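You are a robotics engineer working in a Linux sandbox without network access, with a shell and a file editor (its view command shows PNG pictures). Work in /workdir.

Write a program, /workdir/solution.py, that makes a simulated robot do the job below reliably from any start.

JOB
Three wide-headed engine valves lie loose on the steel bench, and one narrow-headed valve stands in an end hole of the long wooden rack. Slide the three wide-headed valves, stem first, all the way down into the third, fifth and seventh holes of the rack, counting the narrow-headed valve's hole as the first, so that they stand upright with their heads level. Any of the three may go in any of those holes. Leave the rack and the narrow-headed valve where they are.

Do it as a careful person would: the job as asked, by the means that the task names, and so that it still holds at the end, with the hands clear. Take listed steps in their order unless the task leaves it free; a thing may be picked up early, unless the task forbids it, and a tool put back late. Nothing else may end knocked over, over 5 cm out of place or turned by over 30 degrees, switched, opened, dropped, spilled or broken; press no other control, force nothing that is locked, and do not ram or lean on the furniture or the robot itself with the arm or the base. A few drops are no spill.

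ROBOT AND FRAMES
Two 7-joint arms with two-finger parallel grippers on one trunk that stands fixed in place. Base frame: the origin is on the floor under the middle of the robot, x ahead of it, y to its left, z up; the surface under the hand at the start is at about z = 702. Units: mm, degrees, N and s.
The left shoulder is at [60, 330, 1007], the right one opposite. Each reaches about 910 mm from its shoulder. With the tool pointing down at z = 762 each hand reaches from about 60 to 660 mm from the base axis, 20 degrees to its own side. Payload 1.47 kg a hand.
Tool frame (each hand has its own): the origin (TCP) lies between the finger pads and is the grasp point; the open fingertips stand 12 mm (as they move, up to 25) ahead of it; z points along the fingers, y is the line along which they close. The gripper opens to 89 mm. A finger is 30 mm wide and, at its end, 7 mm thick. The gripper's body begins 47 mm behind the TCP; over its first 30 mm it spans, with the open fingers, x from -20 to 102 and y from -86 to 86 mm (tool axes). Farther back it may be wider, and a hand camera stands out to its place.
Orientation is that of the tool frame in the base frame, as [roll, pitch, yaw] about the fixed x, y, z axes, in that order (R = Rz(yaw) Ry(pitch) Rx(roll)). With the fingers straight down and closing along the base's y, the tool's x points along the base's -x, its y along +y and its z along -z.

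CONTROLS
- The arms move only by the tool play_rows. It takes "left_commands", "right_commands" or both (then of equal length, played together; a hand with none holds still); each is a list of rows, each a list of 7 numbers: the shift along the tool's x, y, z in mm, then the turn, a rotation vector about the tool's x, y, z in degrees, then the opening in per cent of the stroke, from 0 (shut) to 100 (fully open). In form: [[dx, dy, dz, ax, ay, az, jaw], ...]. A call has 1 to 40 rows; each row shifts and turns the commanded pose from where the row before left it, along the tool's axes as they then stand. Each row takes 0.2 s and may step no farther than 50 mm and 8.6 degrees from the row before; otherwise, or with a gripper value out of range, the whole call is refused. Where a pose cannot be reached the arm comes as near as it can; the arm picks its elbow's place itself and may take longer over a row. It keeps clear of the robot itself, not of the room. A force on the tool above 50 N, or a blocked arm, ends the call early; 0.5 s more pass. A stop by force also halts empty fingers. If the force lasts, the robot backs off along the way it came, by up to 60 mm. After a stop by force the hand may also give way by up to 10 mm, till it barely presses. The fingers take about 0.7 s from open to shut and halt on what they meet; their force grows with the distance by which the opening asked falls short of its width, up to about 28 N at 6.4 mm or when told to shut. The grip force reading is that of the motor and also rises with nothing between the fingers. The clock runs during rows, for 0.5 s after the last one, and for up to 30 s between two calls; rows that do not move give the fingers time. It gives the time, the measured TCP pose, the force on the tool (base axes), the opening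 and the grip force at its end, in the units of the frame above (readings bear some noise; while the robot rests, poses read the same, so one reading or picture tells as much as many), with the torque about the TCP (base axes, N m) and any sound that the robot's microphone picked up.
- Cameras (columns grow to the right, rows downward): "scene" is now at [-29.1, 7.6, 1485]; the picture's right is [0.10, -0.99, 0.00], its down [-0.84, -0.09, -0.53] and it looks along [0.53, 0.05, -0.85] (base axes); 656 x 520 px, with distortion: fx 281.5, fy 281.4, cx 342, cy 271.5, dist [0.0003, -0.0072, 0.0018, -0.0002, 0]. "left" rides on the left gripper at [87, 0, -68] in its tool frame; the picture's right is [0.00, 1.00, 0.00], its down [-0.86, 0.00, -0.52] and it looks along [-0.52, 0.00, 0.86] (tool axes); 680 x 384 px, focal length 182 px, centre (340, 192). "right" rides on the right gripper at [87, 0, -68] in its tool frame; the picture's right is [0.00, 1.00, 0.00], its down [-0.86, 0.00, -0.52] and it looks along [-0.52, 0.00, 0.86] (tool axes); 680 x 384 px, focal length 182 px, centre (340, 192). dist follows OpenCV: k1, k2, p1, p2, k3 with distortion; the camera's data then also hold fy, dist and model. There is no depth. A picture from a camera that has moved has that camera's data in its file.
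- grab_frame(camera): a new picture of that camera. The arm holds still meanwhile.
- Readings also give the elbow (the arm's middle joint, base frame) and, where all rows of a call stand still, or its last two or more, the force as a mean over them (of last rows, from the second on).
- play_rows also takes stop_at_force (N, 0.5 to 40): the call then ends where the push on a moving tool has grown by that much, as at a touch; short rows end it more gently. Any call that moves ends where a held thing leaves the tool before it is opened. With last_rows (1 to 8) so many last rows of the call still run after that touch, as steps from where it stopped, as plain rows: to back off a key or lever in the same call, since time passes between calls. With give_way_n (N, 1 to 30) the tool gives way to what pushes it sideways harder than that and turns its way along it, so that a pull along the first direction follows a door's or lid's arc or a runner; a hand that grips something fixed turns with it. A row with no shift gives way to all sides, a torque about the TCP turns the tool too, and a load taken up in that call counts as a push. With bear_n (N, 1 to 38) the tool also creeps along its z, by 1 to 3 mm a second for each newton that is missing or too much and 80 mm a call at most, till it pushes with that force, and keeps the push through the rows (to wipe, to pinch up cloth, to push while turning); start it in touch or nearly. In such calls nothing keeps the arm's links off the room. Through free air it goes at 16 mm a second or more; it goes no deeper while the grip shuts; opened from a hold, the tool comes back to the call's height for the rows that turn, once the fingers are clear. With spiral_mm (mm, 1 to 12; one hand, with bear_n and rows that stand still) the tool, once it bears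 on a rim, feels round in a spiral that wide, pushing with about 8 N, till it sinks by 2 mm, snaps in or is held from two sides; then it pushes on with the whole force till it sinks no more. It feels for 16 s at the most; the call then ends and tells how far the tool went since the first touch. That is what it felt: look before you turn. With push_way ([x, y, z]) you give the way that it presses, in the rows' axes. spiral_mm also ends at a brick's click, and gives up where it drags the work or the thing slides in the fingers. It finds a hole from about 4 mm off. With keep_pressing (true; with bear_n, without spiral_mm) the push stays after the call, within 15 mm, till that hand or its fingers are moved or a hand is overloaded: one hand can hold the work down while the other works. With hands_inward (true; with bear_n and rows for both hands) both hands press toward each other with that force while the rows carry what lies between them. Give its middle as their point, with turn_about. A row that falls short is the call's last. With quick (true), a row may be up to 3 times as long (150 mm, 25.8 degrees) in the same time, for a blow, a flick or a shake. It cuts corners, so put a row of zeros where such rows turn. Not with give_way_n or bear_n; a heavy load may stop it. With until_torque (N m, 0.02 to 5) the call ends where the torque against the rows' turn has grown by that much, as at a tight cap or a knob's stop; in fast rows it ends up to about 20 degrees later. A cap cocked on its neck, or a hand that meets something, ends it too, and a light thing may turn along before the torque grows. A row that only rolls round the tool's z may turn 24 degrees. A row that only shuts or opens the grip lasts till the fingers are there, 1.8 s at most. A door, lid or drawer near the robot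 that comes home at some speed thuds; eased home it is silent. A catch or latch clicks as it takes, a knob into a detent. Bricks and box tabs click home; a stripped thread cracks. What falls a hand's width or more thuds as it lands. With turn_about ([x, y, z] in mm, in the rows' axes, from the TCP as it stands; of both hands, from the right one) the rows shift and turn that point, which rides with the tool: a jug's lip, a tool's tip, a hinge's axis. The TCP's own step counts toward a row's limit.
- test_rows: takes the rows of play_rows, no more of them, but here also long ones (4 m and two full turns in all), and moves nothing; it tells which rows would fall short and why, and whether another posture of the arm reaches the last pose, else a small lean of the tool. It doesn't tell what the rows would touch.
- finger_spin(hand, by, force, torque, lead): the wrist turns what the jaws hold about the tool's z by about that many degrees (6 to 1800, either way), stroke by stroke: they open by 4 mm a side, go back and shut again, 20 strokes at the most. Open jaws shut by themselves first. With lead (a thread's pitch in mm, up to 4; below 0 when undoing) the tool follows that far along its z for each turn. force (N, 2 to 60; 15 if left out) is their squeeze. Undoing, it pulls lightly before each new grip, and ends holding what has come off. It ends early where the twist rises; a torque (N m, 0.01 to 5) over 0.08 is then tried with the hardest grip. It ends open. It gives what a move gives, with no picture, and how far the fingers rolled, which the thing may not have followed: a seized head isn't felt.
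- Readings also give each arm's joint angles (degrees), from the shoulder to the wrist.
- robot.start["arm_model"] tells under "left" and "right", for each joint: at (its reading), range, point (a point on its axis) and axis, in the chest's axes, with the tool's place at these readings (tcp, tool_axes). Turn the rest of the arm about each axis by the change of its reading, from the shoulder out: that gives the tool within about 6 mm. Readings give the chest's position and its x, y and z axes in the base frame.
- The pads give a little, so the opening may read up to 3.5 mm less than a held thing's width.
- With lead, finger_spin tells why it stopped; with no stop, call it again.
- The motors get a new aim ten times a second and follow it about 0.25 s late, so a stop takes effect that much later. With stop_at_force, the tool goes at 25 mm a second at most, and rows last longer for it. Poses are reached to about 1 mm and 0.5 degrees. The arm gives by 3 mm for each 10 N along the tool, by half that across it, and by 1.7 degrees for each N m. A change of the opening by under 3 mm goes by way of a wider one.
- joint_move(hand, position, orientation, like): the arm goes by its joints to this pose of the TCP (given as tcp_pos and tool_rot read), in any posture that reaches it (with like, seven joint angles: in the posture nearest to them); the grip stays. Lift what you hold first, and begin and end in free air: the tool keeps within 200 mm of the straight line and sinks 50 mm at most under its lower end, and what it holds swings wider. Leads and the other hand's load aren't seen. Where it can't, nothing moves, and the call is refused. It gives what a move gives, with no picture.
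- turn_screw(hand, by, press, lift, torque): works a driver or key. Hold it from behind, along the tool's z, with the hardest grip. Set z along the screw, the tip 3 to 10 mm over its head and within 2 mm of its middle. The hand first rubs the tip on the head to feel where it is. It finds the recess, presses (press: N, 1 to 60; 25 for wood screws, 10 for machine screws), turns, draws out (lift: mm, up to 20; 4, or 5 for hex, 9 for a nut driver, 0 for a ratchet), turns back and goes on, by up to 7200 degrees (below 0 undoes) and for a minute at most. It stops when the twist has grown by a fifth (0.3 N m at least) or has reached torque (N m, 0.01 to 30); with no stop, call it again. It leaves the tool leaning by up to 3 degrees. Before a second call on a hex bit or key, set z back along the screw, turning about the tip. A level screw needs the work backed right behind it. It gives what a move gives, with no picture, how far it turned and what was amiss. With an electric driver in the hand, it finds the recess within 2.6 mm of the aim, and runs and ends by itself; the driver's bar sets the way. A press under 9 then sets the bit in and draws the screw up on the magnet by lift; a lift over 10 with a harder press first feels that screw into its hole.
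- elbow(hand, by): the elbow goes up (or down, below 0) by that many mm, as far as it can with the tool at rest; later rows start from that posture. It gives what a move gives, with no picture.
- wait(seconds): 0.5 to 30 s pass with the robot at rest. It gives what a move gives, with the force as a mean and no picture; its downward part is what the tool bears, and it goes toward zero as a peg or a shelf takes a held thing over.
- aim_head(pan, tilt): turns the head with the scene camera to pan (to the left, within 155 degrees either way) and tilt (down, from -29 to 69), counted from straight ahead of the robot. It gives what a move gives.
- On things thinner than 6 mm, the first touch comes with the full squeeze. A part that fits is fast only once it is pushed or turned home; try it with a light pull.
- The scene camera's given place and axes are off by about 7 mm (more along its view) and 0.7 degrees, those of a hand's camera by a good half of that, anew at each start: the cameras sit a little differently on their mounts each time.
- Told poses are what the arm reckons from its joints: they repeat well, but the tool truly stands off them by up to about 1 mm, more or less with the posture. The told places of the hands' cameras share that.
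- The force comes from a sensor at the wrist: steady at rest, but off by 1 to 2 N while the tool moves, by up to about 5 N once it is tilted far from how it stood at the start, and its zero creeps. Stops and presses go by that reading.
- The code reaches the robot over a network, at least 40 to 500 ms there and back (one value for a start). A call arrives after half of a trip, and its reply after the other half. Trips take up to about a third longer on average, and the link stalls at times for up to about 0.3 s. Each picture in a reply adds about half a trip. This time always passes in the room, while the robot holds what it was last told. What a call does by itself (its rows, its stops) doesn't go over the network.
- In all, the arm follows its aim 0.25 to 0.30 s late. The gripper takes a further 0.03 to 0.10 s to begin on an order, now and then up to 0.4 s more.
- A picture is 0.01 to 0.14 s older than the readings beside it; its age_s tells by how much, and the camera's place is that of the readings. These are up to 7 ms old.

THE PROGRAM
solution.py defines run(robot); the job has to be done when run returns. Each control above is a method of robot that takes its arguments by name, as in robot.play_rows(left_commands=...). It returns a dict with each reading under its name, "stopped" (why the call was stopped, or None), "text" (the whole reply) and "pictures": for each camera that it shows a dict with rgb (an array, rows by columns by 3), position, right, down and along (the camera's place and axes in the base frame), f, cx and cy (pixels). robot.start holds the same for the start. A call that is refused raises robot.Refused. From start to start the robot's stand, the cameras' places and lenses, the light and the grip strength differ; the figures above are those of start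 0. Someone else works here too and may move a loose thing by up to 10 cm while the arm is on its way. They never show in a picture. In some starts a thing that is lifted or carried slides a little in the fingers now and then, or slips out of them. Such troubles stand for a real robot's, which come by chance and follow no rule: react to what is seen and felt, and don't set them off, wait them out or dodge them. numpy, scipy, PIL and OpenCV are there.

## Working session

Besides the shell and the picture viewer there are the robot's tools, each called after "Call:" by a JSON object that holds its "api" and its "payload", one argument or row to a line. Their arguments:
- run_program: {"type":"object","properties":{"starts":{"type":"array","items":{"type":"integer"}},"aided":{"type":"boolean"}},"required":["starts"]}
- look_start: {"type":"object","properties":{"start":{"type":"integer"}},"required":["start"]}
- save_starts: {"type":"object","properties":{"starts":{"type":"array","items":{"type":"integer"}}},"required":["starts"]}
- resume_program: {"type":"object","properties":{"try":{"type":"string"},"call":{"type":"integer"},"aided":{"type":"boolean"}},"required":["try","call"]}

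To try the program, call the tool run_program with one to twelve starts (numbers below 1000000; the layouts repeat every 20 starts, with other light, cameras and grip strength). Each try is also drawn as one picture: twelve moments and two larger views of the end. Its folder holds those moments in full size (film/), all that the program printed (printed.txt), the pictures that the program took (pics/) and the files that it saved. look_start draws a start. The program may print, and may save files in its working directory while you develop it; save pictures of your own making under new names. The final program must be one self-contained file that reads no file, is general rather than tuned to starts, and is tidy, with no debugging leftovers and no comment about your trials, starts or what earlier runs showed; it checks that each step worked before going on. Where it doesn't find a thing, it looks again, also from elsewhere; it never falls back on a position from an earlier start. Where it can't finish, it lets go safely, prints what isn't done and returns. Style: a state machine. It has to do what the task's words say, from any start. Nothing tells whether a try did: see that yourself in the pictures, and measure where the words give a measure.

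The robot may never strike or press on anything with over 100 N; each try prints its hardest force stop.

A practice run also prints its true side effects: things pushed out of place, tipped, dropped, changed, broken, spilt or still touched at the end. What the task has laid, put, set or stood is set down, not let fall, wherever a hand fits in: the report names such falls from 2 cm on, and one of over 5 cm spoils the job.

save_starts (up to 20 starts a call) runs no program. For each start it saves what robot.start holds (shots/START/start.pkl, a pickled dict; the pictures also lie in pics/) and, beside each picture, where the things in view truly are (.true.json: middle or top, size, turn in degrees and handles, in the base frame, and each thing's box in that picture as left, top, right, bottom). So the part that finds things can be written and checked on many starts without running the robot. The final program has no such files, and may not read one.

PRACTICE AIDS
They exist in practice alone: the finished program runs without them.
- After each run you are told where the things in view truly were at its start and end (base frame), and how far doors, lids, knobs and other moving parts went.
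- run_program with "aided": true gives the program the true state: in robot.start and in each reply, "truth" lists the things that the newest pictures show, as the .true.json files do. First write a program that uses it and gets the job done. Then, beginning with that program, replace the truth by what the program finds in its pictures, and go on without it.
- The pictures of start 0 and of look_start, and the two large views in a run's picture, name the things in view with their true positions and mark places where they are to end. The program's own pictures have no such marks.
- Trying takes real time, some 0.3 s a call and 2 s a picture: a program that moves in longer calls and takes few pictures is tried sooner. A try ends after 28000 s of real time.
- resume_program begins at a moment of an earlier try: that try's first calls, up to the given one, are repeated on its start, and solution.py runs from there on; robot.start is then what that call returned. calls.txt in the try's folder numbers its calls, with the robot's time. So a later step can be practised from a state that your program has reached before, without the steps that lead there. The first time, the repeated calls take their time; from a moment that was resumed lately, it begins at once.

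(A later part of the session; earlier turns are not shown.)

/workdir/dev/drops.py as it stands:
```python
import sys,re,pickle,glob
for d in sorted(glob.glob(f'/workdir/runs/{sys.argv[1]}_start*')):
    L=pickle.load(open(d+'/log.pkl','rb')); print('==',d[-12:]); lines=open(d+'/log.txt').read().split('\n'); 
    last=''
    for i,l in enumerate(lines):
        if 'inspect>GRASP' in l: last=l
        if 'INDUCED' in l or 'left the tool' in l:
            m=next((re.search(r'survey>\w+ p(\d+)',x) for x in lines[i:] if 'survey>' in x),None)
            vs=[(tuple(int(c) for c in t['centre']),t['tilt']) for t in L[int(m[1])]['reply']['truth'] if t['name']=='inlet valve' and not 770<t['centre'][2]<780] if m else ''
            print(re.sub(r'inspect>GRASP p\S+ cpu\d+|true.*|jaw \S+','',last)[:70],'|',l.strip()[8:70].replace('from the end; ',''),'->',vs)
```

Call:
{"api": "run_program", "payload": {
  "starts": [3,6,1],
  "aided": true
}}

```text
start 3: the program ran to its end; ended at 342 s after 196 calls; force stops 0; side effects: none; picture: runs/016_start3/film.png
truly, at the start (base frame, mm): inlet valve middle [354.0, 67.0, 714.0], turned -64.0 degrees; rack hole 3 top [480.0, 20.0, 710.0], turned 180.0 degrees; inlet valve middle [354.0, -53.0, 714.0], turned -64.0 degrees; rack hole 5 top [480.0, -76.0, 710.0], turned 180.0 degrees; inlet valve middle [354.0, -173.0, 714.0], turned -64.0 degrees; rack hole 7 top [480.0, -172.0, 710.0], turned 180.0 degrees; exhaust valve middle [480.0, 116.0, 775.0], turned 180.0 degrees; cam bearing cap middle [563.0, 109.0, 713.0], turned 179.0 degrees; cam bearing cap middle [567.0, 67.0, 713.0], turned 179.0 degrees; cam bearing cap middle [568.0, 151.0, 713.0], turned -179.0 degrees; cam bearing cap middle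 [565.0, 25.0, 713.0], turned 180.0 degrees; cam bearing cap middle [565.0, 193.0, 713.0], turned -178.0 degrees; valve stem seal middle [534.0, 246.0, 712.0], turned 180.0 degrees; wooden valve rack middle [480.0, -52.0, 727.0], turned 180.0 degrees; valve stem seal middle [565.0, 246.0, 712.0], turned 180.0 degrees; spring retainer middle [670.0, 92.0, 710.0], turned 180.0 degrees
truly, at the end (base frame, mm): inlet valve middle [483.0, 21.0, 775.0], turned -120.0 degrees; rack hole 3 top [483.0, 20.0, 710.0], turned 179.0 degrees; inlet valve middle [481.0, -78.0, 775.0], turned 143.0 degrees; rack hole 5 top [482.0, -76.0, 710.0], turned 179.0 degrees; inlet valve middle [482.0, -173.0, 775.0], turned 143.0 degrees; rack hole 7 top [481.0, -172.0, 710.0], turned 179.0 degrees; exhaust valve middle [483.0, 116.0, 775.0], turned 180.0 degrees; wooden valve rack middle [482.0, -52.0, 727.0], turned 179.0 degrees; wire brush middle [530.0, 475.0, 722.0], turned -90.0 degrees; cam bearing cap middle [565.0, 25.0, 713.0], turned 180.0 degrees; cam bearing cap middle [567.0, 67.0, 713.0], turned 179.0 degrees; cam bearing cap middle [563.0, 109.0, 713.0], turned 179.0 degrees; valve stem seal middle [534.0, 294.0, 712.0], turned 180.0 degrees; paint brush middle [600.0, 480.0, 710.0], turned -88.0 degrees; valve stem seal middle [565.0, 294.0, 712.0], turned 180.0 degrees; valve stem seal middle [549.0, 270.0, 712.0], turned 180.0 degrees
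truly, parts that move: fourth valve guide slides from 0 (shut) to 1 (open) mm: 0 at the start, 0 to 0 on the way, 0 at the end; fifth valve guide slides from 0 (shut) to 1 (open) mm: 0 at the start, 0 to 0 on the way, 0 at the end; third valve guide slides from 0 (shut) to 1 (open) mm: 0 at the start, 0 to 0 on the way, 0 at the end; sixth valve guide slides from 0 (shut) to 1 (open) mm: 0 at the start, 0 to 0 on the way, 0 at the end; second valve guide slides from 0 (shut) to 1 (open) mm: 0 at the start, 0 to 0 on the way, 0 at the end
Done: the three wide-headed valves stand in holes 3, 5 and 7.

start 6: the program ran to its end; ended at 1167 s after 538 calls; force stops 0; side effects: none; picture: runs/016_start6/film.png
truly, at the start (base frame, mm): inlet valve middle [354.0, 67.0, 714.0], turned -64.0 degrees; rack hole 3 top [480.0, 20.0, 710.0], turned 180.0 degrees; inlet valve middle [354.0, -53.0, 714.0], turned -64.0 degrees; rack hole 5 top [480.0, -76.0, 710.0], turned 180.0 degrees; inlet valve middle [354.0, -173.0, 714.0], turned -64.0 degrees; rack hole 7 top [480.0, -172.0, 710.0], turned 180.0 degrees; exhaust valve middle [480.0, 116.0, 775.0], turned 180.0 degrees; cam bearing cap middle [567.0, 67.0, 713.0], turned 179.0 degrees; cam bearing cap middle [563.0, 109.0, 713.0], turned 179.0 degrees; cam bearing cap middle [565.0, 25.0, 713.0], turned 180.0 degrees; cam bearing cap middle [568.0, 151.0, 713.0], turned -179.0 degrees; wooden valve rack middle [480.0, -52.0, 727.0], turned 180.0 degrees; cam bearing cap middle [565.0, 193.0, 713.0], turned -178.0 degrees; spring retainer middle [670.0, 92.0, 710.0], turned 180.0 degrees; valve stem seal middle [534.0, 246.0, 712.0], turned 180.0 degrees; spring retainer middle [668.0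, 137.0, 710.0], turned 180.0 degrees
truly, at the end (base frame, mm): inlet valve middle [439.0, 58.0, 714.0], turned -170.0 degrees; rack hole 3 top [496.0, 20.0, 710.0], turned 177.0 degrees; inlet valve middle [491.0, -77.0, 775.0], turned 140.0 degrees; rack hole 5 top [491.0, -76.0, 710.0], turned 177.0 degrees; inlet valve middle [485.0, -174.0, 775.0], turned 140.0 degrees; rack hole 7 top [485.0, -172.0, 710.0], turned 177.0 degrees; exhaust valve middle [502.0, 115.0, 775.0], turned 177.0 degrees; wooden valve rack middle [492.0, -52.0, 727.0], turned 177.0 degrees; cam bearing cap middle [567.0, 67.0, 713.0], turned 179.0 degrees; cam bearing cap middle [563.0, 109.0, 713.0], turned 179.0 degrees; cam bearing cap middle [565.0, 25.0, 713.0], turned 180.0 degrees; cam bearing cap middle [568.0, 151.0, 713.0], turned -179.0 degrees; cam bearing cap middle [565.0, 193.0, 713.0], turned -178.0 degrees; valve stem seal middle [534.0, 246.0, 712.0], turned 180.0 degrees; valve stem seal middle [565.0, 246.0, 712.0], turned 180.0 degrees; valve stem seal middle [549.0, 270.0, 712.0], turned 180.0 degrees
truly, parts that move: fourth valve guide slides from 0 (shut) to 1 (open) mm: 0 at the start, 0 to 0 on the way, 0 at the end; second valve guide slides from 0 (shut) to 1 (open) mm: 0 at the start, 0 to 0 on the way, 0 at the end; third valve guide slides from 0 (shut) to 1 (open) mm: 0 at the start, 0 to 0 on the way, 0 at the end; fifth valve guide slides from 0 (shut) to 1 (open) mm: 0 at the start, 0 to 0 on the way, 0 at the end; sixth valve guide slides from 0 (shut) to 1 (open) mm: 0 at the start, 0 to 0 on the way, 0 at the end; seventh valve guide slides from 0 (shut) to 1 (open) mm: 0 at the start, 0 to 0 on the way, 0 at the end
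Not done: no valve stands in hole 3; the fingers met something on their way down.

start 1: the program ran to its end; ended at 214 s after 126 calls; force stops 0; side effects: none; picture: runs/016_start1/film.png
truly, at the start (base frame, mm): inlet valve middle [404.0, 167.0, 714.0], turned -64.0 degrees; rack hole 3 top [530.0, 120.0, 710.0], turned 180.0 degrees; inlet valve middle [404.0, 47.0, 714.0], turned -64.0 degrees; rack hole 5 top [530.0, 24.0, 710.0], turned 180.0 degrees; inlet valve middle [404.0, -73.0, 714.0], turned -64.0 degrees; rack hole 7 top [530.0, -72.0, 710.0], turned 180.0 degrees; exhaust valve middle [530.0, 216.0, 775.0], turned 180.0 degrees; wooden valve rack middle [530.0, 48.0, 727.0], turned 180.0 degrees; cream rag middle [802.0, -121.0, 838.0], its own corners [[813.0, -70.0, 820.0], [744.0, -95.0, 843.0], [789.0, -161.0, 815.0], [851.0, -125.0, 834.0]], 53% lying open; cam bearing cap middle [618.0, 251.0, 713.0], turned -179.0 degrees; valve stem seal middle [584.0, 346.0, 712.0], turned 180.0 degrees; cam bearing cap middle [615.0, 293.0, 713.0], turned -178.0 degrees; cam bearing cap middle [613.0, 209.0, 713.0], turned 179.0 degrees; cam bearing cap middle [617.0, 167.0, 713.0], turned 179.0 degrees; valve stem seal middle [615.0, 346.0, 712.0], turned 180.0 degrees; valve stem seal middle [599.0, 370.0, 712.0], turned 180.0 degrees
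truly, at the end (base frame, mm): inlet valve middle [531.0, 119.0, 775.0], turned 172.0 degrees; rack hole 3 top [530.0, 120.0, 710.0], turned 180.0 degrees; inlet valve middle [530.0, 25.0, 775.0], turned 172.0 degrees; rack hole 5 top [530.0, 24.0, 710.0], turned 180.0 degrees; inlet valve middle [531.0, -73.0, 775.0], turned 143.0 degrees; rack hole 7 top [530.0, -72.0, 710.0], turned 180.0 degrees; exhaust valve middle [530.0, 216.0, 775.0], turned 180.0 degrees; wooden valve rack middle [530.0, 48.0, 727.0], turned 180.0 degrees; cam bearing cap middle [615.0, 125.0, 713.0], turned 180.0 degrees; cam bearing cap middle [617.0, 167.0, 713.0], turned 179.0 degrees; cam bearing cap middle [613.0, 209.0, 713.0], turned 179.0 degrees; cam bearing cap middle [618.0, 251.0, 713.0], turned -179.0 degrees; wire hook middle [610.0, -525.0, 704.0], turned -155.0 degrees; cam bearing cap middle [615.0, 293.0, 713.0], turned -178.0 degrees; spring retainer middle [720.0, 192.0, 710.0], turned -180.0 degrees; cream rag middle [802.0, -121.0, 838.0], its own corners [[813.0, -70.0, 820.0], [744.0, -95.0, 843.0], [789.0, -161.0, 815.0], [851.0, -125.0, 834.0]], 53% lying open
truly, parts that move: second valve guide slides from 0 (shut) to 1 (open) mm: 0 at the start, 0 to 0 on the way, 0 at the end; fourth valve guide slides from 0 (shut) to 1 (open) mm: 0 at the start, 0 to 0 on the way, 0 at the end; third valve guide slides from 0 (shut) to 1 (open) mm: 0 at the start, 0 to 0 on the way, 0 at the end
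Done: the three wide-headed valves stand in holes 3, 5 and 7.
```

```bash
cd /workdir; python3 dev/drops.py 016 | cut -c1-200; for s in 3 6 1; do echo == $s;  grep -E -A1 'TROUBLE|INDIRECT|Traceback|stop:|test:' runs/016_start$s/log.txt | grep -E 'TROUBLE|INDIRECT|Traceback|stop:|test:|^       ' | grep -v -E 'induced|80.\..\]' | cut -c1-170 | head -22; done
```

```text
== s/016_start1
33  [403.4 168.6] h2 t83 direct roll 0  hole 3  | at 10 opening 7.2 tcp [425.5 165.1 786.9] -> [((404, 47, 714), 83), ((404, -73, 714), 83)]
89  [403.4  48.7] h2 t83 direct roll 0  hole 5  | at 11 opening 7.2 tcp [425.2  45.  784.9] -> [((404, -73, 714), 83)]
169  [403.  -72.7] h2 t83 direct roll 0  hole 7  | at 13 opening 7.2 tcp [425.  -71.8 782.2] -> []
== s/016_start3
34  [ 351.6 -174.8] h2 t83 direct roll 0  hole 7  | at 13 opening 7.2 tcp [ 373.9 -172.5  782.7] -> [((354, 67, 714), 83), ((354, -53, 714), 83)]
86  [351.9 -54.8] h2 t83 direct roll 0  hole 5  | at 11 opening 7.2 tcp [374.3 -53.1 785.3] -> [((354, 67, 714), 83)]
182  [354.4  68.3] h1 t83 direct roll 0  hole 3  | at 15 opening 0.0 tcp [376.   64.5 779.8] -> [((437, 52, 714), 83)]
267  [363.1  49.7] h-78 t83 direct roll 0  hole 3  | at 18 opening 0.0 tcp [376.   76.  767.7] -> [((413, 46, 714), 83)]
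295  [415.6  47.9] h-72 t83 direct roll -12  hole 3  | at 12 opening 7.9 tcp [372.   71.8 784.1] -> []
== s/016_start6
35  [ 353.9 -173.5] h2 t83 direct roll 0  hole 7  | at 10 opening 7.2 tcp [ 375.2 -171.9  786.8] -> [((354, 67, 714), 83), ((354, -53, 714), 83)]
89  [353.6 -53.7] h2 t83 direct roll 0  hole 5  | at 11 opening 7.2 tcp [374.8 -51.9 784.4] -> [((354, 67, 714), 83)]
184  [352.5  68.2] h2 t83 direct roll 0  hole 3  | at 18 opening 0.0 tcp [374.2  64.6 767.5] -> [((416, 40, 714), 83)]
218  [416.6  42.4] h-74 t83 direct roll -12  hole 3  | at 18 opening 0.0 tcp [370.8  67.7 768.1] -> [((409, 45, 714), 83)]
248  [410.4  46.9] h-76 t83 direct roll -12  hole 3  | at 19 opening 0.0 tcp [371.7  71.1 758.9] -> [((433, 47, 714), 83)]
641  [363.5  51.3] h-80 t83 direct roll 0  hole 3  | at 17 opening 0.0 tcp [381.6  77.6 775.9] -> [((442, 56, 714), 83)]
== 3
233 inspect>GRASP p33-35 cpu6 [435.7  55. ] h-81 t83 INDIRECT roll 40 jaw 19 hole 3 true [437.0, 52.0, 714.0] t83
   stop: stopped in row 5 (right hand): the force on the tool changed by as much as was asked; the  [338.9, 80.5, 735.1] [-0.1, -0.3, 0.4]
   stop: stopped in row 11 (right hand): the force on the tool changed by as much as was asked; the [465.3, 17.2, 849.3] [0.2, 0.5, 0.2]
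== 6
   stop: stopped in row 11 (left hand): the force on the tool changed by as much as was asked; the  [468.1, -73.6, 848.7] [-0.4, 0.1, -0.3]
290 inspect>GRASP p36-38 cpu7 [432.9  47.5] h-86 t83 INDIRECT roll 40 jaw 19 hole 3 true [433.0, 47.0, 714.0] t83
301 take TROUBLE the fingers did not shut on the stem pics 39-38
343 inspect>GRASP p41-43 cpu7 [432.   44.2] h-74 t83 INDIRECT roll 15 jaw 19 hole 3 true [437.0, 47.0, 714.0] t83
   stop: stopped in row 9 (right hand): the force on the tool changed by as much as was asked; the  [421.1, 56.8, 742.0] [1.5, 0.3, 1.3]
351 take TROUBLE the fingers met something on their way down pics 44-43
411 inspect TROUBLE the valve is no longer where it was seen pics 50-50
469 inspect TROUBLE the valve is no longer where it was seen pics 56-56
604 inspect>GRASP p71-72 cpu4 [434.7  48.9] h-81 t83 INDIRECT roll 15 jaw 19 hole 3 true [437.0, 47.0, 714.0] t83
782 inspect>GRASP p90-90 cpu3 [435.5  49.1] h-86 t83 INDIRECT roll 40 jaw 19 hole 3 true [442.0, 56.0, 714.0] t83
794 take TROUBLE the fingers did not shut on the stem pics 91-90
849 inspect TROUBLE the valve is no longer where it was seen pics 96-96
915 inspect>GRASP p102-104 cpu7 [443.   57.6] h-86 t83 INDIRECT roll 40 jaw 19 hole 3 true [442.0, 56.0, 714.0] t83
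927 take TROUBLE the fingers did not shut on the stem pics 105-104
985 inspect TROUBLE the valve is no longer where it was seen pics 110-111
1042 inspect>GRASP p117-117 cpu3 [437.6  56. ] h-81 t83 INDIRECT roll 15 jaw 19 hole 3 true [443.0, 56.0, 714.0] t83
   stop: stopped in row 9 (left hand): the force on the tool changed by as much as was asked; the c [429.0, 70.7, 741.8] [-0.1, 1.0, 0.0]
1050 take TROUBLE the fingers met something on their way down pics 118-117
1106 inspect TROUBLE the valve is no longer where it was seen pics 123-123
1156 inspect>GRASP p128-128 cpu3 [435.7  57.8] h-81 t83 INDIRECT roll 15 jaw 19 hole 3 true [441.0, 57.0, 714.0] t83
   stop: stopped in row 9 (left hand): the force on the tool changed by as much as was asked; the c [427.2, 71.5, 742.2] [-0.5, 1.6, -0.1]
1164 take TROUBLE the fingers met something on their way down pics 129-128
== 1
```

```bash
cd /workdir/dev && ls && wc -l src/*.py && cat src/10_head.py src/20_view.py
```

```text
base.py
brief.py
build.sh
drops.py
e1.py
e2.py
e3.py
e4.py
e5.py
kin.py
lib.py
loose.pkl
mk_set.py
mont.py
slips.py
src
t_held.py
t_kin.py
t_kin2.py
t_kin3.py
t_loose.py
t_lying.py
t_mc.py
t_rack.py
t_rel.py
t_stand.py
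tail_dev.py
v_lying.py
x_drop.py
x_map.py
x_release.py
  208 src/10_head.py
  165 src/20_view.py
  107 src/30_rack.py
  143 src/40_lying.py
  121 src/50_upright.py
  130 src/60_arm.py
  186 src/70_plan.py
  415 src/80_job.py
 1475 total
"""Stand three loose inlet valves in holes 3, 5 and 7 of a wooden rack.

A hand grips a lying valve by the stem, just under the head, turns it upright
close over the bench and carries it with the head above level fingers. The
hand's camera then shows head, tip and hole in one picture, by which the tip is
steered into the hole. Units: mm, degrees, N; places are in the base frame.
"""
from dataclasses import dataclass, replace
from enum import Enum, auto
from functools import cached_property
from itertools import islice, product

import cv2
import numpy as np
from scipy.ndimage import map_coordinates
from scipy.optimize import least_squares
from scipy.spatial.transform import Rotation

# The parts.
BENCH_Z = 702.0
RACK_SIZE = np.array([385.0, 60.0, 50.0])
HOLE_COUNT, HOLE_PITCH, HOLE_DEPTH = 8, 48.0, 42.0
WANTED_HOLES = (3, 5, 7)
VALVE_LENGTH, STEM_RADIUS, HEAD_RADIUS = 131.0, 3.5, 20.0
FACE_RADIUS, NARROW_FACE_RADIUS = 19.0, 16.0
LYING_TILT = 82.7
UP = np.array([0.0, 0.0, 1.0])


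# ---------------------------------------------------------------- geometry

def unit(vector):
    vector = np.asarray(vector, float)
    return vector / np.linalg.norm(vector, axis=-1, keepdims=True)


def direction(heading, tilt=90.0):
    """Unit vector that leans from straight down by `tilt` toward `heading`."""
    heading, tilt = np.radians(heading), np.radians(tilt)
    return np.array([np.sin(tilt) * np.cos(heading), np.sin(tilt) * np.sin(heading),
                     -np.cos(tilt)])


def hold_axes(heading, pitch=0.0, roll=0.0):
    """Tool axes for a stem that points toward `heading`, with the camera on the head's side.
    At pitch 0 the fingers point down, at 90 they are level and the camera is on top."""
    x, z = -direction(heading, 90 - pitch), direction(heading + 180, pitch)
    return np.column_stack([x, np.cross(z, x), z]) @ turn([roll, 0, 0])


def heading_of(vector):
    return np.degrees(np.arctan2(vector[1], vector[0]))


def wrapped(angle):
    return (angle + 180.0) % 360.0 - 180.0


def turn(rotation_vector):
    return Rotation.from_rotvec(rotation_vector, degrees=True).as_matrix()


def turn_of(matrix):
    return Rotation.from_matrix(matrix).as_rotvec(degrees=True)


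def square_to(axis):
    """Two unit vectors square to `axis` and to each other."""
    first = unit(np.cross(axis, UP if abs(axis[2]) < 0.9 else [1.0, 0.0, 0.0]))
    return first, np.cross(axis, first)


def circle(centre, axis, radius, count):
    first, second = square_to(axis)
    angles = np.linspace(0, 2 * np.pi, count, endpoint=False)[:, None]
    return centre + radius * (np.cos(angles) * first + np.sin(angles) * second)


@dataclass
class Pose:
    """A frame: its origin, and its axes as columns."""
    origin: np.ndarray
    axes: np.ndarray

    def to_base(self, points):
        return np.asarray(points) @ self.axes.T + self.origin

    def to_local(self, points):
        return (np.asarray(points) - self.origin) @ self.axes

    def shifted(self, shift):
        return Pose(self.origin + shift, self.axes)

    def is_near(self, other, distance, angle):
        return (np.linalg.norm(self.origin - other.origin) < distance
                and np.linalg.norm(turn_of(self.axes.T @ other.axes)) < angle)


@dataclass(eq=False)
class Valve:
    """A valve, by the middle of its face and the direction of its stem."""
    face: np.ndarray
    axis: np.ndarray

    @classmethod
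    def about(cls, middle, heading, tilt):
        axis = direction(heading, tilt)
        return cls(middle - axis * VALVE_LENGTH / 2, axis)

    @classmethod
    def lying(cls, middle, heading, bench, tilt=LYING_TILT):
        """A valve that touches the bench with its tip, the rim of its head or both."""
        rise, run = np.cos(np.radians(tilt)), np.sin(np.radians(tilt))
        height = max(STEM_RADIUS * run + rise * VALVE_LENGTH / 2,
                     HEAD_RADIUS * run - rise * VALVE_LENGTH / 2)
        return cls.about(np.array([middle[0], middle[1], bench + height]), heading, tilt)

    def at(self, distance):
        return self.face + np.multiply.outer(distance, self.axis)

    @property
    def tip(self):
        return self.at(VALVE_LENGTH)

    @property
    def middle(self):
        return self.at(VALVE_LENGTH / 2)

    @property
    def heading(self):
        return heading_of(self.axis)

    @property
    def tilt(self):
        return np.degrees(np.arccos(np.clip(-self.axis[2], -1, 1)))

    @property
    def lies_flat(self):
        return abs(self.tilt - LYING_TILT) < 1

    @property
    def frame(self):
        return Pose(self.face, hold_axes(self.heading, 90 - self.tilt))

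    def is_near(self, other, distance, angle):
        return (np.linalg.norm(self.middle - other.middle) < distance
                and self.axis @ other.axis > np.cos(np.radians(angle)))

    def to_base(self, pose):
        return Valve(pose.to_base(self.face), pose.axes @ self.axis)

    def to_local(self, pose):
        return Valve(pose.to_local(self.face), self.axis @ pose.axes)

    def surface(self):
        """Points spread over the valve."""
        return np.vstack([circle(self.at(1.5), self.axis, HEAD_RADIUS, 12),
                          self.at(np.linspace(10, VALVE_LENGTH, 16))])

    def distance(self, points):
        """Distance of points from the valve, taken as a disc and a rod."""
        offset = points - self.face
        along = offset @ self.axis
        radial = np.linalg.norm(offset - along[..., None] * self.axis, axis=-1)
        gaps = [np.hypot(np.maximum(np.maximum(-along, along - length), 0),
                         np.maximum(radial - radius, 0))
                for length, radius in ((5, HEAD_RADIUS), (12, 11), (VALVE_LENGTH, STEM_RADIUS))]
        return np.min(gaps, axis=0)


@dataclass
class Rack:
    """The rack; `heading` is the direction in which its holes are counted."""
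    x: float
    y: float
    heading: float
    bench: float = BENCH_Z

    @property
    def pose(self):
        return Pose(np.array([self.x, self.y, self.bench + RACK_SIZE[2] / 2]),
                    turn(UP * self.heading))

    @property
    def top(self):
        return self.bench + RACK_SIZE[2]

    @property
    def front(self):
        """Level direction from the rack toward the robot's side of it."""
        side = direction(self.heading + 90)
        return side if side[0] < 0 else -side

    def hole(self, number):
        """The middle of a hole's mouth."""
        along = (number - (HOLE_COUNT + 1) / 2) * HOLE_PITCH
        return self.pose.to_base([along, 0, RACK_SIZE[2] / 2])

    def seated(self, number):
        """A valve that stands all the way down in a hole."""
        return Valve(self.hole(number) + UP * (VALVE_LENGTH - HOLE_DEPTH), -UP)

    def corners(self):
        return self.pose.to_base(np.array(list(product((-0.5, 0.5), repeat=3))) * RACK_SIZE)

    def distance(self, points):
        outside = np.abs(self.pose.to_local(points)) - RACK_SIZE / 2
        return np.linalg.norm(np.maximum(outside, 0), axis=-1) + np.minimum(outside.max(-1), 0)


# ---------------------------------------------------------------- pictures

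EDGE_BINS = 18
CROSS = cv2.getStructuringElement(cv2.MORPH_CROSS, (3, 3))


class View:
    """A picture with its camera. `mount` corrects the camera's told place: a shift
    and a turn in its own axes. `opening` is that of the fingers in a hand's picture."""

    def __init__(self, picture, mount=np.zeros(6), opening=None):
        self.rgb = picture["rgb"].astype(np.float32)
        self.grey = self.rgb.mean(axis=2)
        axes = np.column_stack([picture["right"], picture["down"], picture["along"]])
        self.told = Pose(np.array(picture["position"], float),
                         Rotation.from_matrix(axes).as_matrix())
        self.focal = np.array([picture["f"], picture.get("fy", picture["f"])], float)
        self.centre = np.array([picture["cx"], picture["cy"]], float)
        self.distortion = np.array(picture.get("dist", np.zeros(5)), float)
        self.set_mount(mount)
        self.clear = self.clear_of_hand(opening)
        self.wood = self.wood_colour()

    def set_mount(self, mount):
        self.pose = Pose(self.told.to_base(mount[:3]), self.told.axes @ turn(mount[3:]))

    def clear_of_hand(self, opening):
        """1 where the picture isn't covered by the hand that carries the camera."""
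        clear = np.ones(self.grey.shape, np.uint8)
        if opening is not None:
            gap, tip = opening * 0.85, 203 + opening * 0.2
            finger = np.array([(gap - 6, tip), (gap + 22, tip), (gap * 1.2 + 42, 265),
                               (gap * 1.1 + 80, 300), (gap * 1.1 + 175, 330), (gap * 1.1 + 190, 400),
                               (0, 400), (0, 330), (gap * 1.2 - 12, 330)])
            for side in (-1, 1):
                outline = finger * (side, 1) + (self.centre[0], 0)
                cv2.fillPoly(clear, [outline.astype(np.int32)], 0)
        return clear

    @cached_property
    def wooden(self):
        return (self.wood > 0.4 * self.grey + 5).astype(np.float32)

    def wood_colour(self):
        """Red over blue, with the picture's grey as zero."""
        red, blue = self.rgb[..., 0], self.rgb[..., 2]
        lit = (self.grey > 60) & (self.grey < 235) & (np.abs(red - blue) < 0.3 * self.grey)
        cast = np.median(red[lit] / blue[lit]) if lit.any() else 1.0
        return red - cast * blue

    @cached_property
    def shade(self):
        """Brightness on a scale on which equal contrasts make equal steps."""
        return blurred(np.log(self.grey + 20), 0.7)

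    @cached_property
    def edges(self):
        """For each direction of the normal, how plainly each pixel lies on an edge."""
        slope = slope_of(self.shade)
        return np.array([cv2.dilate(np.abs(edge_strength(slope, heading, 0.045)), CROSS)
                         for heading in np.arange(EDGE_BINS) * 180 / EDGE_BINS])

    @cached_property
    def smooth(self):
        strong = np.linalg.norm(slope_of(self.shade), axis=-1) > 0.055
        return cv2.dilate(strong.astype(np.uint8), CROSS) == 0

    @cached_property
    def bare(self):
        """1 where the picture is smooth and about as bright as most of it: bare bench."""
        usual = np.median(self.shade[self.smooth & (self.clear > 0)])
        return (self.smooth & (self.shade > usual - 0.4)).astype(np.float32)

    def edge_evidence(self, pixels, normals):
        """From 0 to 1: an edge with that normal is there; 0.3 where the hand hides it."""
        bins = np.round(np.arctan2(normals[:, 1], normals[:, 0]) / np.pi * EDGE_BINS)
        columns, rows = np.moveaxis(np.round(pixels).astype(int), -1, 0)
        height, width = self.grey.shape
        found = self.edges[bins.astype(int) % EDGE_BINS,
                           rows.clip(0, height - 1), columns.clip(0, width - 1)]
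        return np.where(self.shows(pixels), found, 0.3)

    def project(self, points):
        local = self.pose.to_local(points)
        flat = local[..., :2] / np.maximum(local[..., 2:], 1.0)
        if self.distortion.any():
            k1, k2, p1, p2, k3 = self.distortion
            x, y = flat[..., 0], flat[..., 1]
            r2 = np.minimum(x * x + y * y, 3.0)
            radial = 1 + r2 * (k1 + r2 * (k2 + r2 * k3))
            flat = np.stack([x * radial + 2 * p1 * x * y + p2 * (r2 + 2 * x * x),
                             y * radial + 2 * p2 * x * y + p1 * (r2 + 2 * y * y)], axis=-1)
        return flat * self.focal + self.centre

    def at_height(self, pixel, height):
        """Where a pixel's line of sight meets a level (for a hand's camera)."""
        ray = self.pose.axes @ np.append((np.asarray(pixel) - self.centre) / self.focal, 1)
        return self.pose.origin + ray * (height - self.pose.origin[2]) / ray[2]

    def shows(self, pixels):
        return sample(self.clear, pixels, order=0, mode="constant") > 0

    def top_view(self, image, low, high, height, cell):
        """An image as seen from above on a level; its rows run along x. Also gives
        which cells are in sight, and their places."""
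        xs, ys = (np.arange(low[i], high[i], cell) for i in (0, 1))
        places = np.stack(np.meshgrid(xs, ys, [height], indexing="ij"), axis=-1)[:, :, 0]
        pixels = self.project(places)
        return sample(image, pixels), self.shows(pixels), places


def sample(image, pixels, order=1, mode="nearest"):
    pixels = np.asarray(pixels, float)
    flat = pixels.reshape(-1, 2)
    values = map_coordinates(image, [flat[:, 1], flat[:, 0]], order=order, mode=mode)
    return values.reshape(pixels.shape[:-1])


def blurred(image, sigma):
    return cv2.GaussianBlur(image, (0, 0), sigma)


def square_grid(count, cell):
    """Offsets of the cells of a square that reaches `count` cells from its middle."""
    steps = np.arange(-count, count + 1) * cell
    return np.stack(np.meshgrid(steps, steps, indexing="ij"), axis=-1)


def slope_of(image):
    return np.stack(np.gradient(image)[::-1], axis=-1)


def edge_strength(slope, heading, full):
    """From -1 to 1: how plainly an image falls or rises toward `heading`, and only so."""
    across = slope @ direction(heading)[:2]
    along = slope @ direction(heading + 90)[:2]
    strength = np.clip((np.abs(across) - 1.5 * np.abs(along)) / full * 1.3 - 0.3, 0, 1)
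    return (np.sign(across) * strength).astype(np.float32)


def normals_of(tangents):
    return unit(np.stack([tangents[..., 1], -tangents[..., 0]], axis=-1) + 1e-9)


def outward(ring):
    """Outward normals of a closed convex line of pixels."""
    normals = normals_of(np.roll(ring, -1, axis=0) - np.roll(ring, 1, axis=0))
    return normals * np.sign(np.sum(normals * (ring - ring.mean(axis=0))))


def steepest_rise(image, pixels, normals, reach):
    """Along each normal: the pixel where the image rises most steeply, and how steeply."""
    steps = np.arange(-reach, reach + 0.01, 0.25)
    lines = pixels[:, None] + steps[:, None] * normals[:, None]
    rise = (sample(image, lines + 0.75 * normals[:, None])
            - sample(image, lines - 0.75 * normals[:, None]))
    peak = rise.argmax(axis=1)
    strength = rise.max(axis=1)
    near = np.abs(steps - steps[peak][:, None]) <= 2
    weight = np.maximum(rise - 0.6 * strength[:, None], 0) * near + 1e-9
    offset = (weight * steps).sum(axis=1) / weight.sum(axis=1)
    inside = (peak > 0) & (peak < len(steps) - 1)
    return pixels + offset[:, None] * normals, strength * inside
```

```bash
cd /workdir/dev && cat src/60_arm.py src/70_plan.py
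```

```text
# ---------------------------------------------------------------- the arms

SHOULDER = np.array([60.0, 330.0, 1007.0])
WRIST_BEHIND = 255.0
CAMERA_AT = np.array([87.0, 0.0, -68.0])
FINGERS_AHEAD = 25.0
FULL_OPENING = 89.0
TRAVEL_HEIGHT = 265.0


class Trouble(Exception):
    """A step didn't work."""


def hand_points(opening):
    """Points spread over fingers, links, body, camera and wrist, in the tool frame."""
    pad, links = opening / 2, 62 + 0.27 * opening
    slabs = [(z, -15, 15, pad, pad + thickness) for z, thickness in
             ((FINGERS_AHEAD, 7), (17, 9), (9, 11), (0, 13), (-8, 15), (-16, 18), (-24, 23))]
    slabs += [(-30, -18, 18, pad, pad + 30), (-36, -18, 18, pad, links - 10),
              (-47, -20, 20, 0, links), (-47, 20, 102, 0, 46), (-77, -20, 102, 0, 46)]
    slabs += [(z, -45, 45, 0, links) for z in (-90, -120)]
    slabs += [(z, -50, 50, 0, 50) for z in (-160, -200, -240)]

    def spread(low, high):
        return np.linspace(low, high, int((high - low) / 11) + 2)

    half = np.vstack([grid_of(spread(x0, x1), spread(y0, y1), [z]) for z, x0, x1, y0, y1 in slabs])
    return np.vstack([half, half * (1, -1, 1)])


class Arm:
    """One arm with its gripper and camera."""

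    def __init__(self, robot, side):
        self.robot, self.side = robot, side
        self.sign = 1 if side == "left" else -1
        self.reading = robot.start
        self.jaw = 100.0
        self.mount = None

    @property
    def pose(self):
        turned = Rotation.from_euler("xyz", self.reading[f"{self.side}_tool_rot"], degrees=True)
        return Pose(np.array(self.reading[f"{self.side}_tcp_pos"], float), turned.as_matrix())

    @property
    def opening(self):
        return self.reading[f"{self.side}_opening"]

    @property
    def holds(self):
        return self.jaw == 0 and self.opening > 4

    def look(self):
        picture = self.robot.grab_frame(camera=self.side)["pictures"][self.side]
        return View(picture, np.zeros(6) if self.mount is None else self.mount, self.opening)

    def rows(self, poses, steps, swing):
        """Rows that lead through the poses, toward each in steps of at most that length."""
        rows, last = [], self.pose
        for pose, step in zip(poses, np.broadcast_to(steps, len(poses))):
            shift, rotation = pose.origin - last.origin, turn_of(last.axes.T @ pose.axes)
            count = int(max(np.linalg.norm(shift) / step, np.linalg.norm(rotation) / swing)) + 1
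            for done in range(count):
                axes = last.axes @ turn(rotation * done / count)
                rows.append([*(shift @ axes / count).tolist(), *(rotation / count).tolist(),
                             self.jaw])
            last = pose
        return rows

    def play(self, rows, **options):
        self.reading = self.robot.play_rows(**{f"{self.side}_commands": rows}, **options)
        return self.reading["stopped"]

    def still_rows(self, count):
        return [[0, 0, 0, 0, 0, 0, self.jaw]] * count

    def follow(self, poses, steps=30.0, touch=None):
        """Go through the poses. With `touch`, stop at that force and tell whether it came."""
        held = self.holds
        rows = self.rows(poses, steps, 8.4) + self.still_rows(2)
        options = {"stop_at_force": touch} if touch else {}
        for first in range(0, len(rows), 40):
            stopped = self.play(rows[first:first + 40], **options)
            if held and not self.holds:
                raise Trouble("the valve slipped out of the fingers")
            if stopped and touch:
                self.play(self.still_rows(2))
                return True
            if stopped:
                raise Trouble("the arm was stopped on its way")
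        if not self.pose.is_near(poses[-1], 6, 3):
            raise Trouble("the arm fell short of its aim")
        return False

    def reaches(self, poses):
        """Whether the arm can go through the poses from its present posture."""
        rows = self.rows(poses, np.inf, np.inf)
        answer = self.robot.test_rows(**{f"{self.side}_commands": rows})
        return "fall short" not in answer["text"]

    def travel(self, pose):
        """Go to a pose high over the bench, with the elbow out: so the forearm's own roll
        can bring the fingers level."""
        wrist = wrapped(self.sign * heading_of(-pose.axes[:, 0]) - 100)
        angles = Rotation.from_matrix(pose.axes).as_euler("xyz", degrees=True)
        self.reading = self.robot.joint_move(
            hand=self.side, position=pose.origin.tolist(), orientation=angles.tolist(),
            like=[5, 45, 65, 105, -45, 75, float(np.clip(wrist, -170, 170))])
        self.play(self.still_rows(1))
        if not self.pose.is_near(pose, 8, 4):
            raise Trouble("the arm fell short of its aim")

    def rise(self, bench):
        """Go straight up to the height for travel."""
        lacking = bench + TRAVEL_HEIGHT - self.pose.origin[2]
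        if lacking > 10:
            self.follow([self.pose.shifted(UP * lacking)], 40)

    def park(self, bench):
        self.rise(bench)
        self.travel(Pose(np.array([400, self.sign * 430, bench + TRAVEL_HEIGHT + 35]),
                         hold_axes(0)))

    def grip(self, jaw, rows=2):
        self.jaw = float(jaw)
        self.play(self.still_rows(rows))


# ---------------------------------------------------------------- planning the hand's way

GRIP_AT = 36.0  # From the face: clear of the neck, and near the valve's centre of mass.
GRASP_JAW = 36.0
LOW_CLEARANCE = 17.0  # Of valve and hand over the bench while the valve is turned.
HOVER = 25.0  # Of the tip over the rack.
BEFORE_RACK = 95.0  # How far from the holes a valve is turned upright.
IN_THE_OPEN = 125.0  # How far from the holes a valve is laid that was hard to get at.
LOOK_HEIGHT = 75.0  # Over the grasp, for the last look.
BACK_OFF = 55.0


@dataclass
class Grasp:
    """How the hand takes a loose valve."""
    valve: Valve
    roll: float
    jaw: float
    pose: Pose

    @classmethod
    def of(cls, valve, roll, jaw, at, camera_side):
        """`at` counts from the face; the camera is on the head's side at 0, the tip's at 180."""
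        flat = Valve.lying((0, 0), 0, 0)
        pose = Pose(flat.at(at), hold_axes(camera_side, 0, roll))
        lowest = pose.to_base(hand_points(jaw / 100 * FULL_OPENING))[:, 2].min()
        pose = pose.shifted(pose.axes[:, 2] * (1.5 - lowest) / pose.axes[2, 2])
        return cls(flat, roll, jaw, pose).moved_to(valve)

    def moved_to(self, valve):
        start, end = self.valve.frame, valve.frame
        pose = Pose(end.to_base(start.to_local(self.pose.origin)),
                    end.axes @ start.axes.T @ self.pose.axes)
        return replace(self, valve=valve, pose=pose)

    @property
    def held(self):
        return self.valve.to_local(self.pose)

    def above(self, distance):
        return self.pose.shifted(-self.pose.axes[:, 2] * distance)

    def room(self, obstacles):
        """How far the hand keeps from the obstacles on its way down."""
        way_down = [self.above(distance) for distance in range(0, 150, 12)]
        return clearance(hand_points(self.jaw / 100 * FULL_OPENING), way_down, obstacles)


def raising_path(grasp, swing, spot, sign, bench):
    """Poses that swing a gripped valve alongside the rack at `spot`, roll the hand round
    the stem till level fingers point at the rack, and turn the head up over them. While
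    the valve could fall out of the fingers, it stays flat and close over the bench."""
    held, heading = grasp.held, grasp.valve.heading
    points = np.vstack([held.surface(), hand_points(2 * STEM_RADIUS)])
    stages = np.array([(*grasp.valve.at(GRIP_AT)[:2], heading, grasp.roll, 0),
                       (*spot[:2], heading + swing, sign * 20, 0),
                       (*spot[:2], heading + swing, sign * LYING_TILT, 0),
                       (*spot[:2], heading + swing, sign * LYING_TILT, -sign * 90)])
    places = [stages[0]]
    for start, end in zip(stages, stages[1:]):
        count = int(np.linalg.norm((end - start) / (20, 20, 8, 8, 8))) + 1
        places += list(np.linspace(start, end, count + 1)[1:])
    poses = []
    for x, y, heading, roll, spin in places:
        axes = hold_axes(heading, 0, roll) @ turn([0, 0, spin])
        origin = np.array([x, y, 0]) - axes @ held.at(GRIP_AT)
        origin[2] = bench + LOW_CLEARANCE - (points @ axes[2]).min()
        poses.append(Pose(origin, axes))
    return poses


def upright_at(tool, held, tip):
    """The tool pose, turned least from `tool`, in which a held valve is upright on `tip`."""
    axis = tool.axes @ held.axis
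    axes = turn(unit(np.cross(axis, -UP) + 1e-12) * held.to_base(tool).tilt) @ tool.axes
    return Pose(tip - axes @ held.tip, axes)


def carrying_path(tool, held, rack, number):
    """Poses that take an upright valve up, along the rack and in over a hole."""
    over = rack.hole(number) + UP * HOVER
    start = np.append(tool.to_base(held.tip)[:2], over[2])
    before = over + rack.front * ((start - over) @ rack.front)
    return [upright_at(tool, held, tip) for tip in (start, before, over)]


def backed_off(tool):
    return tool.shifted(-unit(tool.axes[:, 2] * (1, 1, 0)) * BACK_OFF)


def clearance(points, poses, obstacles):
    """Least distance from the obstacles of points that ride with the tool."""
    cloud = np.vstack([pose.to_base(points) for pose in poses])
    return min(obstacle.distance(cloud).min() for obstacle in obstacles)


def find_grasp(valve, obstacles, direct):
    """The plainest grasp for which the hand has room, or None. A direct one serves to put
    the valve in its hole; any other only to move it into the open."""
    if direct:
        fingers = [(0, GRASP_JAW), (0, 24), (12, 22), (-12, 22), (22, 20), (-22, 20)]
        places = [(GRIP_AT, 0)] if valve.lies_flat else []
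    else:
        fingers = [(0, GRASP_JAW), (0, 24), *product((15, -15, 28, -28, 40, -40), [19])]
        places = list(product((50, 68, 32, 85, 100), (180, 0)))
    best, most_room = None, 4 if direct else 0
    for how, where in product(fingers, places):
        grasp = Grasp.of(valve, *how, *where)
        room = grasp.room(obstacles)
        if room > 4:
            return grasp
        if room > most_room:
            best, most_room = grasp, room
    return best


def turns_by_ease(grasp, rack, sign):
    """Swings and spots for turning a valve upright, the easiest for that arm first."""
    along = direction(rack.heading)
    beside = (grasp.valve.at(GRIP_AT) - rack.pose.origin) @ along
    asides = (np.clip(beside, -200, 200), *range(-200, 201, 50))
    options = []
    for slant, aside, ahead, long_way in product((15, 25), asides, (BEFORE_RACK, 120),
                                                 (False, True)):
        heading = heading_of(rack.front) - sign * slant
        swing = wrapped(heading - sign * 90 - grasp.valve.heading)
        swing -= long_way * np.sign(swing) * 360
        spot = rack.pose.origin + ahead * rack.front + aside * along
        wrist = spot + UP * 120 + direction(heading) * WRIST_BEHIND
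        cramped = max(360 - np.linalg.norm(wrist - SHOULDER * (1, sign, 1)), 0)
        if -215 < sign * swing < 165:
            cost = (abs(swing) / 10 + slant / 2 + abs(aside - beside) / 12 + ahead / 4
                    + cramped / 3)
            options.append((cost, swing, spot))
    return [option[1:] for option in sorted(options, key=lambda option: option[0])]


def is_free(grasp, poses, obstacles):
    """Whether valve and hand keep clear in these poses, or as clear as in the grasp."""
    return all(clearance(points, poses, obstacles)
               > min(clearance(points, [grasp.pose], obstacles) - 1, 4)
               for points in (grasp.held.surface(), hand_points(2 * STEM_RADIUS)))


def ways_to_hole(grasp, rack, number, sign, obstacles):
    """Free ways from a grasp to the valve's seat. Each is the raising path, and the poses
    by which to test the arm's reach."""
    for swing, spot in turns_by_ease(grasp, rack, sign):
        path = raising_path(grasp, swing, spot, sign, rack.bench)
        carry = carrying_path(path[-1], grasp.held, rack, number)
        seat = carry[-1].shifted(-UP * (HOVER + HOLE_DEPTH))
        if (is_free(grasp, path, obstacles)
                and clearance(hand_points(2 * STEM_RADIUS), [*carry, seat], obstacles) > 4):
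            yield path, [grasp.pose, *path[::2], path[-1], *carry, seat, backed_off(seat)]


def moving_path(grasp, target, lift):
    """Poses that lift a gripped valve and take it to where it hovers over `target`."""
    start, swing = grasp.valve, wrapped(target.heading - grasp.valve.heading)
    poses = []
    for share in np.linspace(0, 1, 16):
        middle = start.middle + (target.middle - start.middle) * (share, share, share ** 2)
        valve = Valve.about(middle + UP * lift, start.heading + swing * share ** 2,
                            start.tilt + (target.tilt - start.tilt) * share ** 2)
        poses.append(grasp.moved_to(valve).pose)
    return poses


def ways_into_open(grasp, rack, obstacles):
    """Free ways that lay a valve before the rack, where a direct grasp has ample room.
    Each is the moving path with its end on the bench, and the poses to test."""
    along = direction(rack.heading)
    beside = (grasp.valve.middle - rack.pose.origin) @ along
    options = sorted(product((0, 35, -35, 70, -70, 105, -105, 140, -140), range(-180, 181, 40)),
                     key=lambda option: abs(option[0]) + abs(option[1] - beside))
    ends = [grasp.moved_to(Valve.lying(rack.pose.origin + IN_THE_OPEN * rack.front + aside * along,
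                                       grasp.valve.heading + swing, rack.bench))
            for swing, aside in options]
    ends = list(islice((end for end in ends if end.room(obstacles) > 8 and Grasp.of(
        end.valve, 0, GRASP_JAW, GRIP_AT, 0).room(obstacles) > 15), 12))
    for lift, end in product((10, 30, 70, 165), ends):
        path = moving_path(grasp, end.valve, lift)
        if is_free(grasp, path, obstacles):
            yield [*path, end.pose], [grasp.pose, *path[::3], end.pose, end.above(LOOK_HEIGHT)]
```

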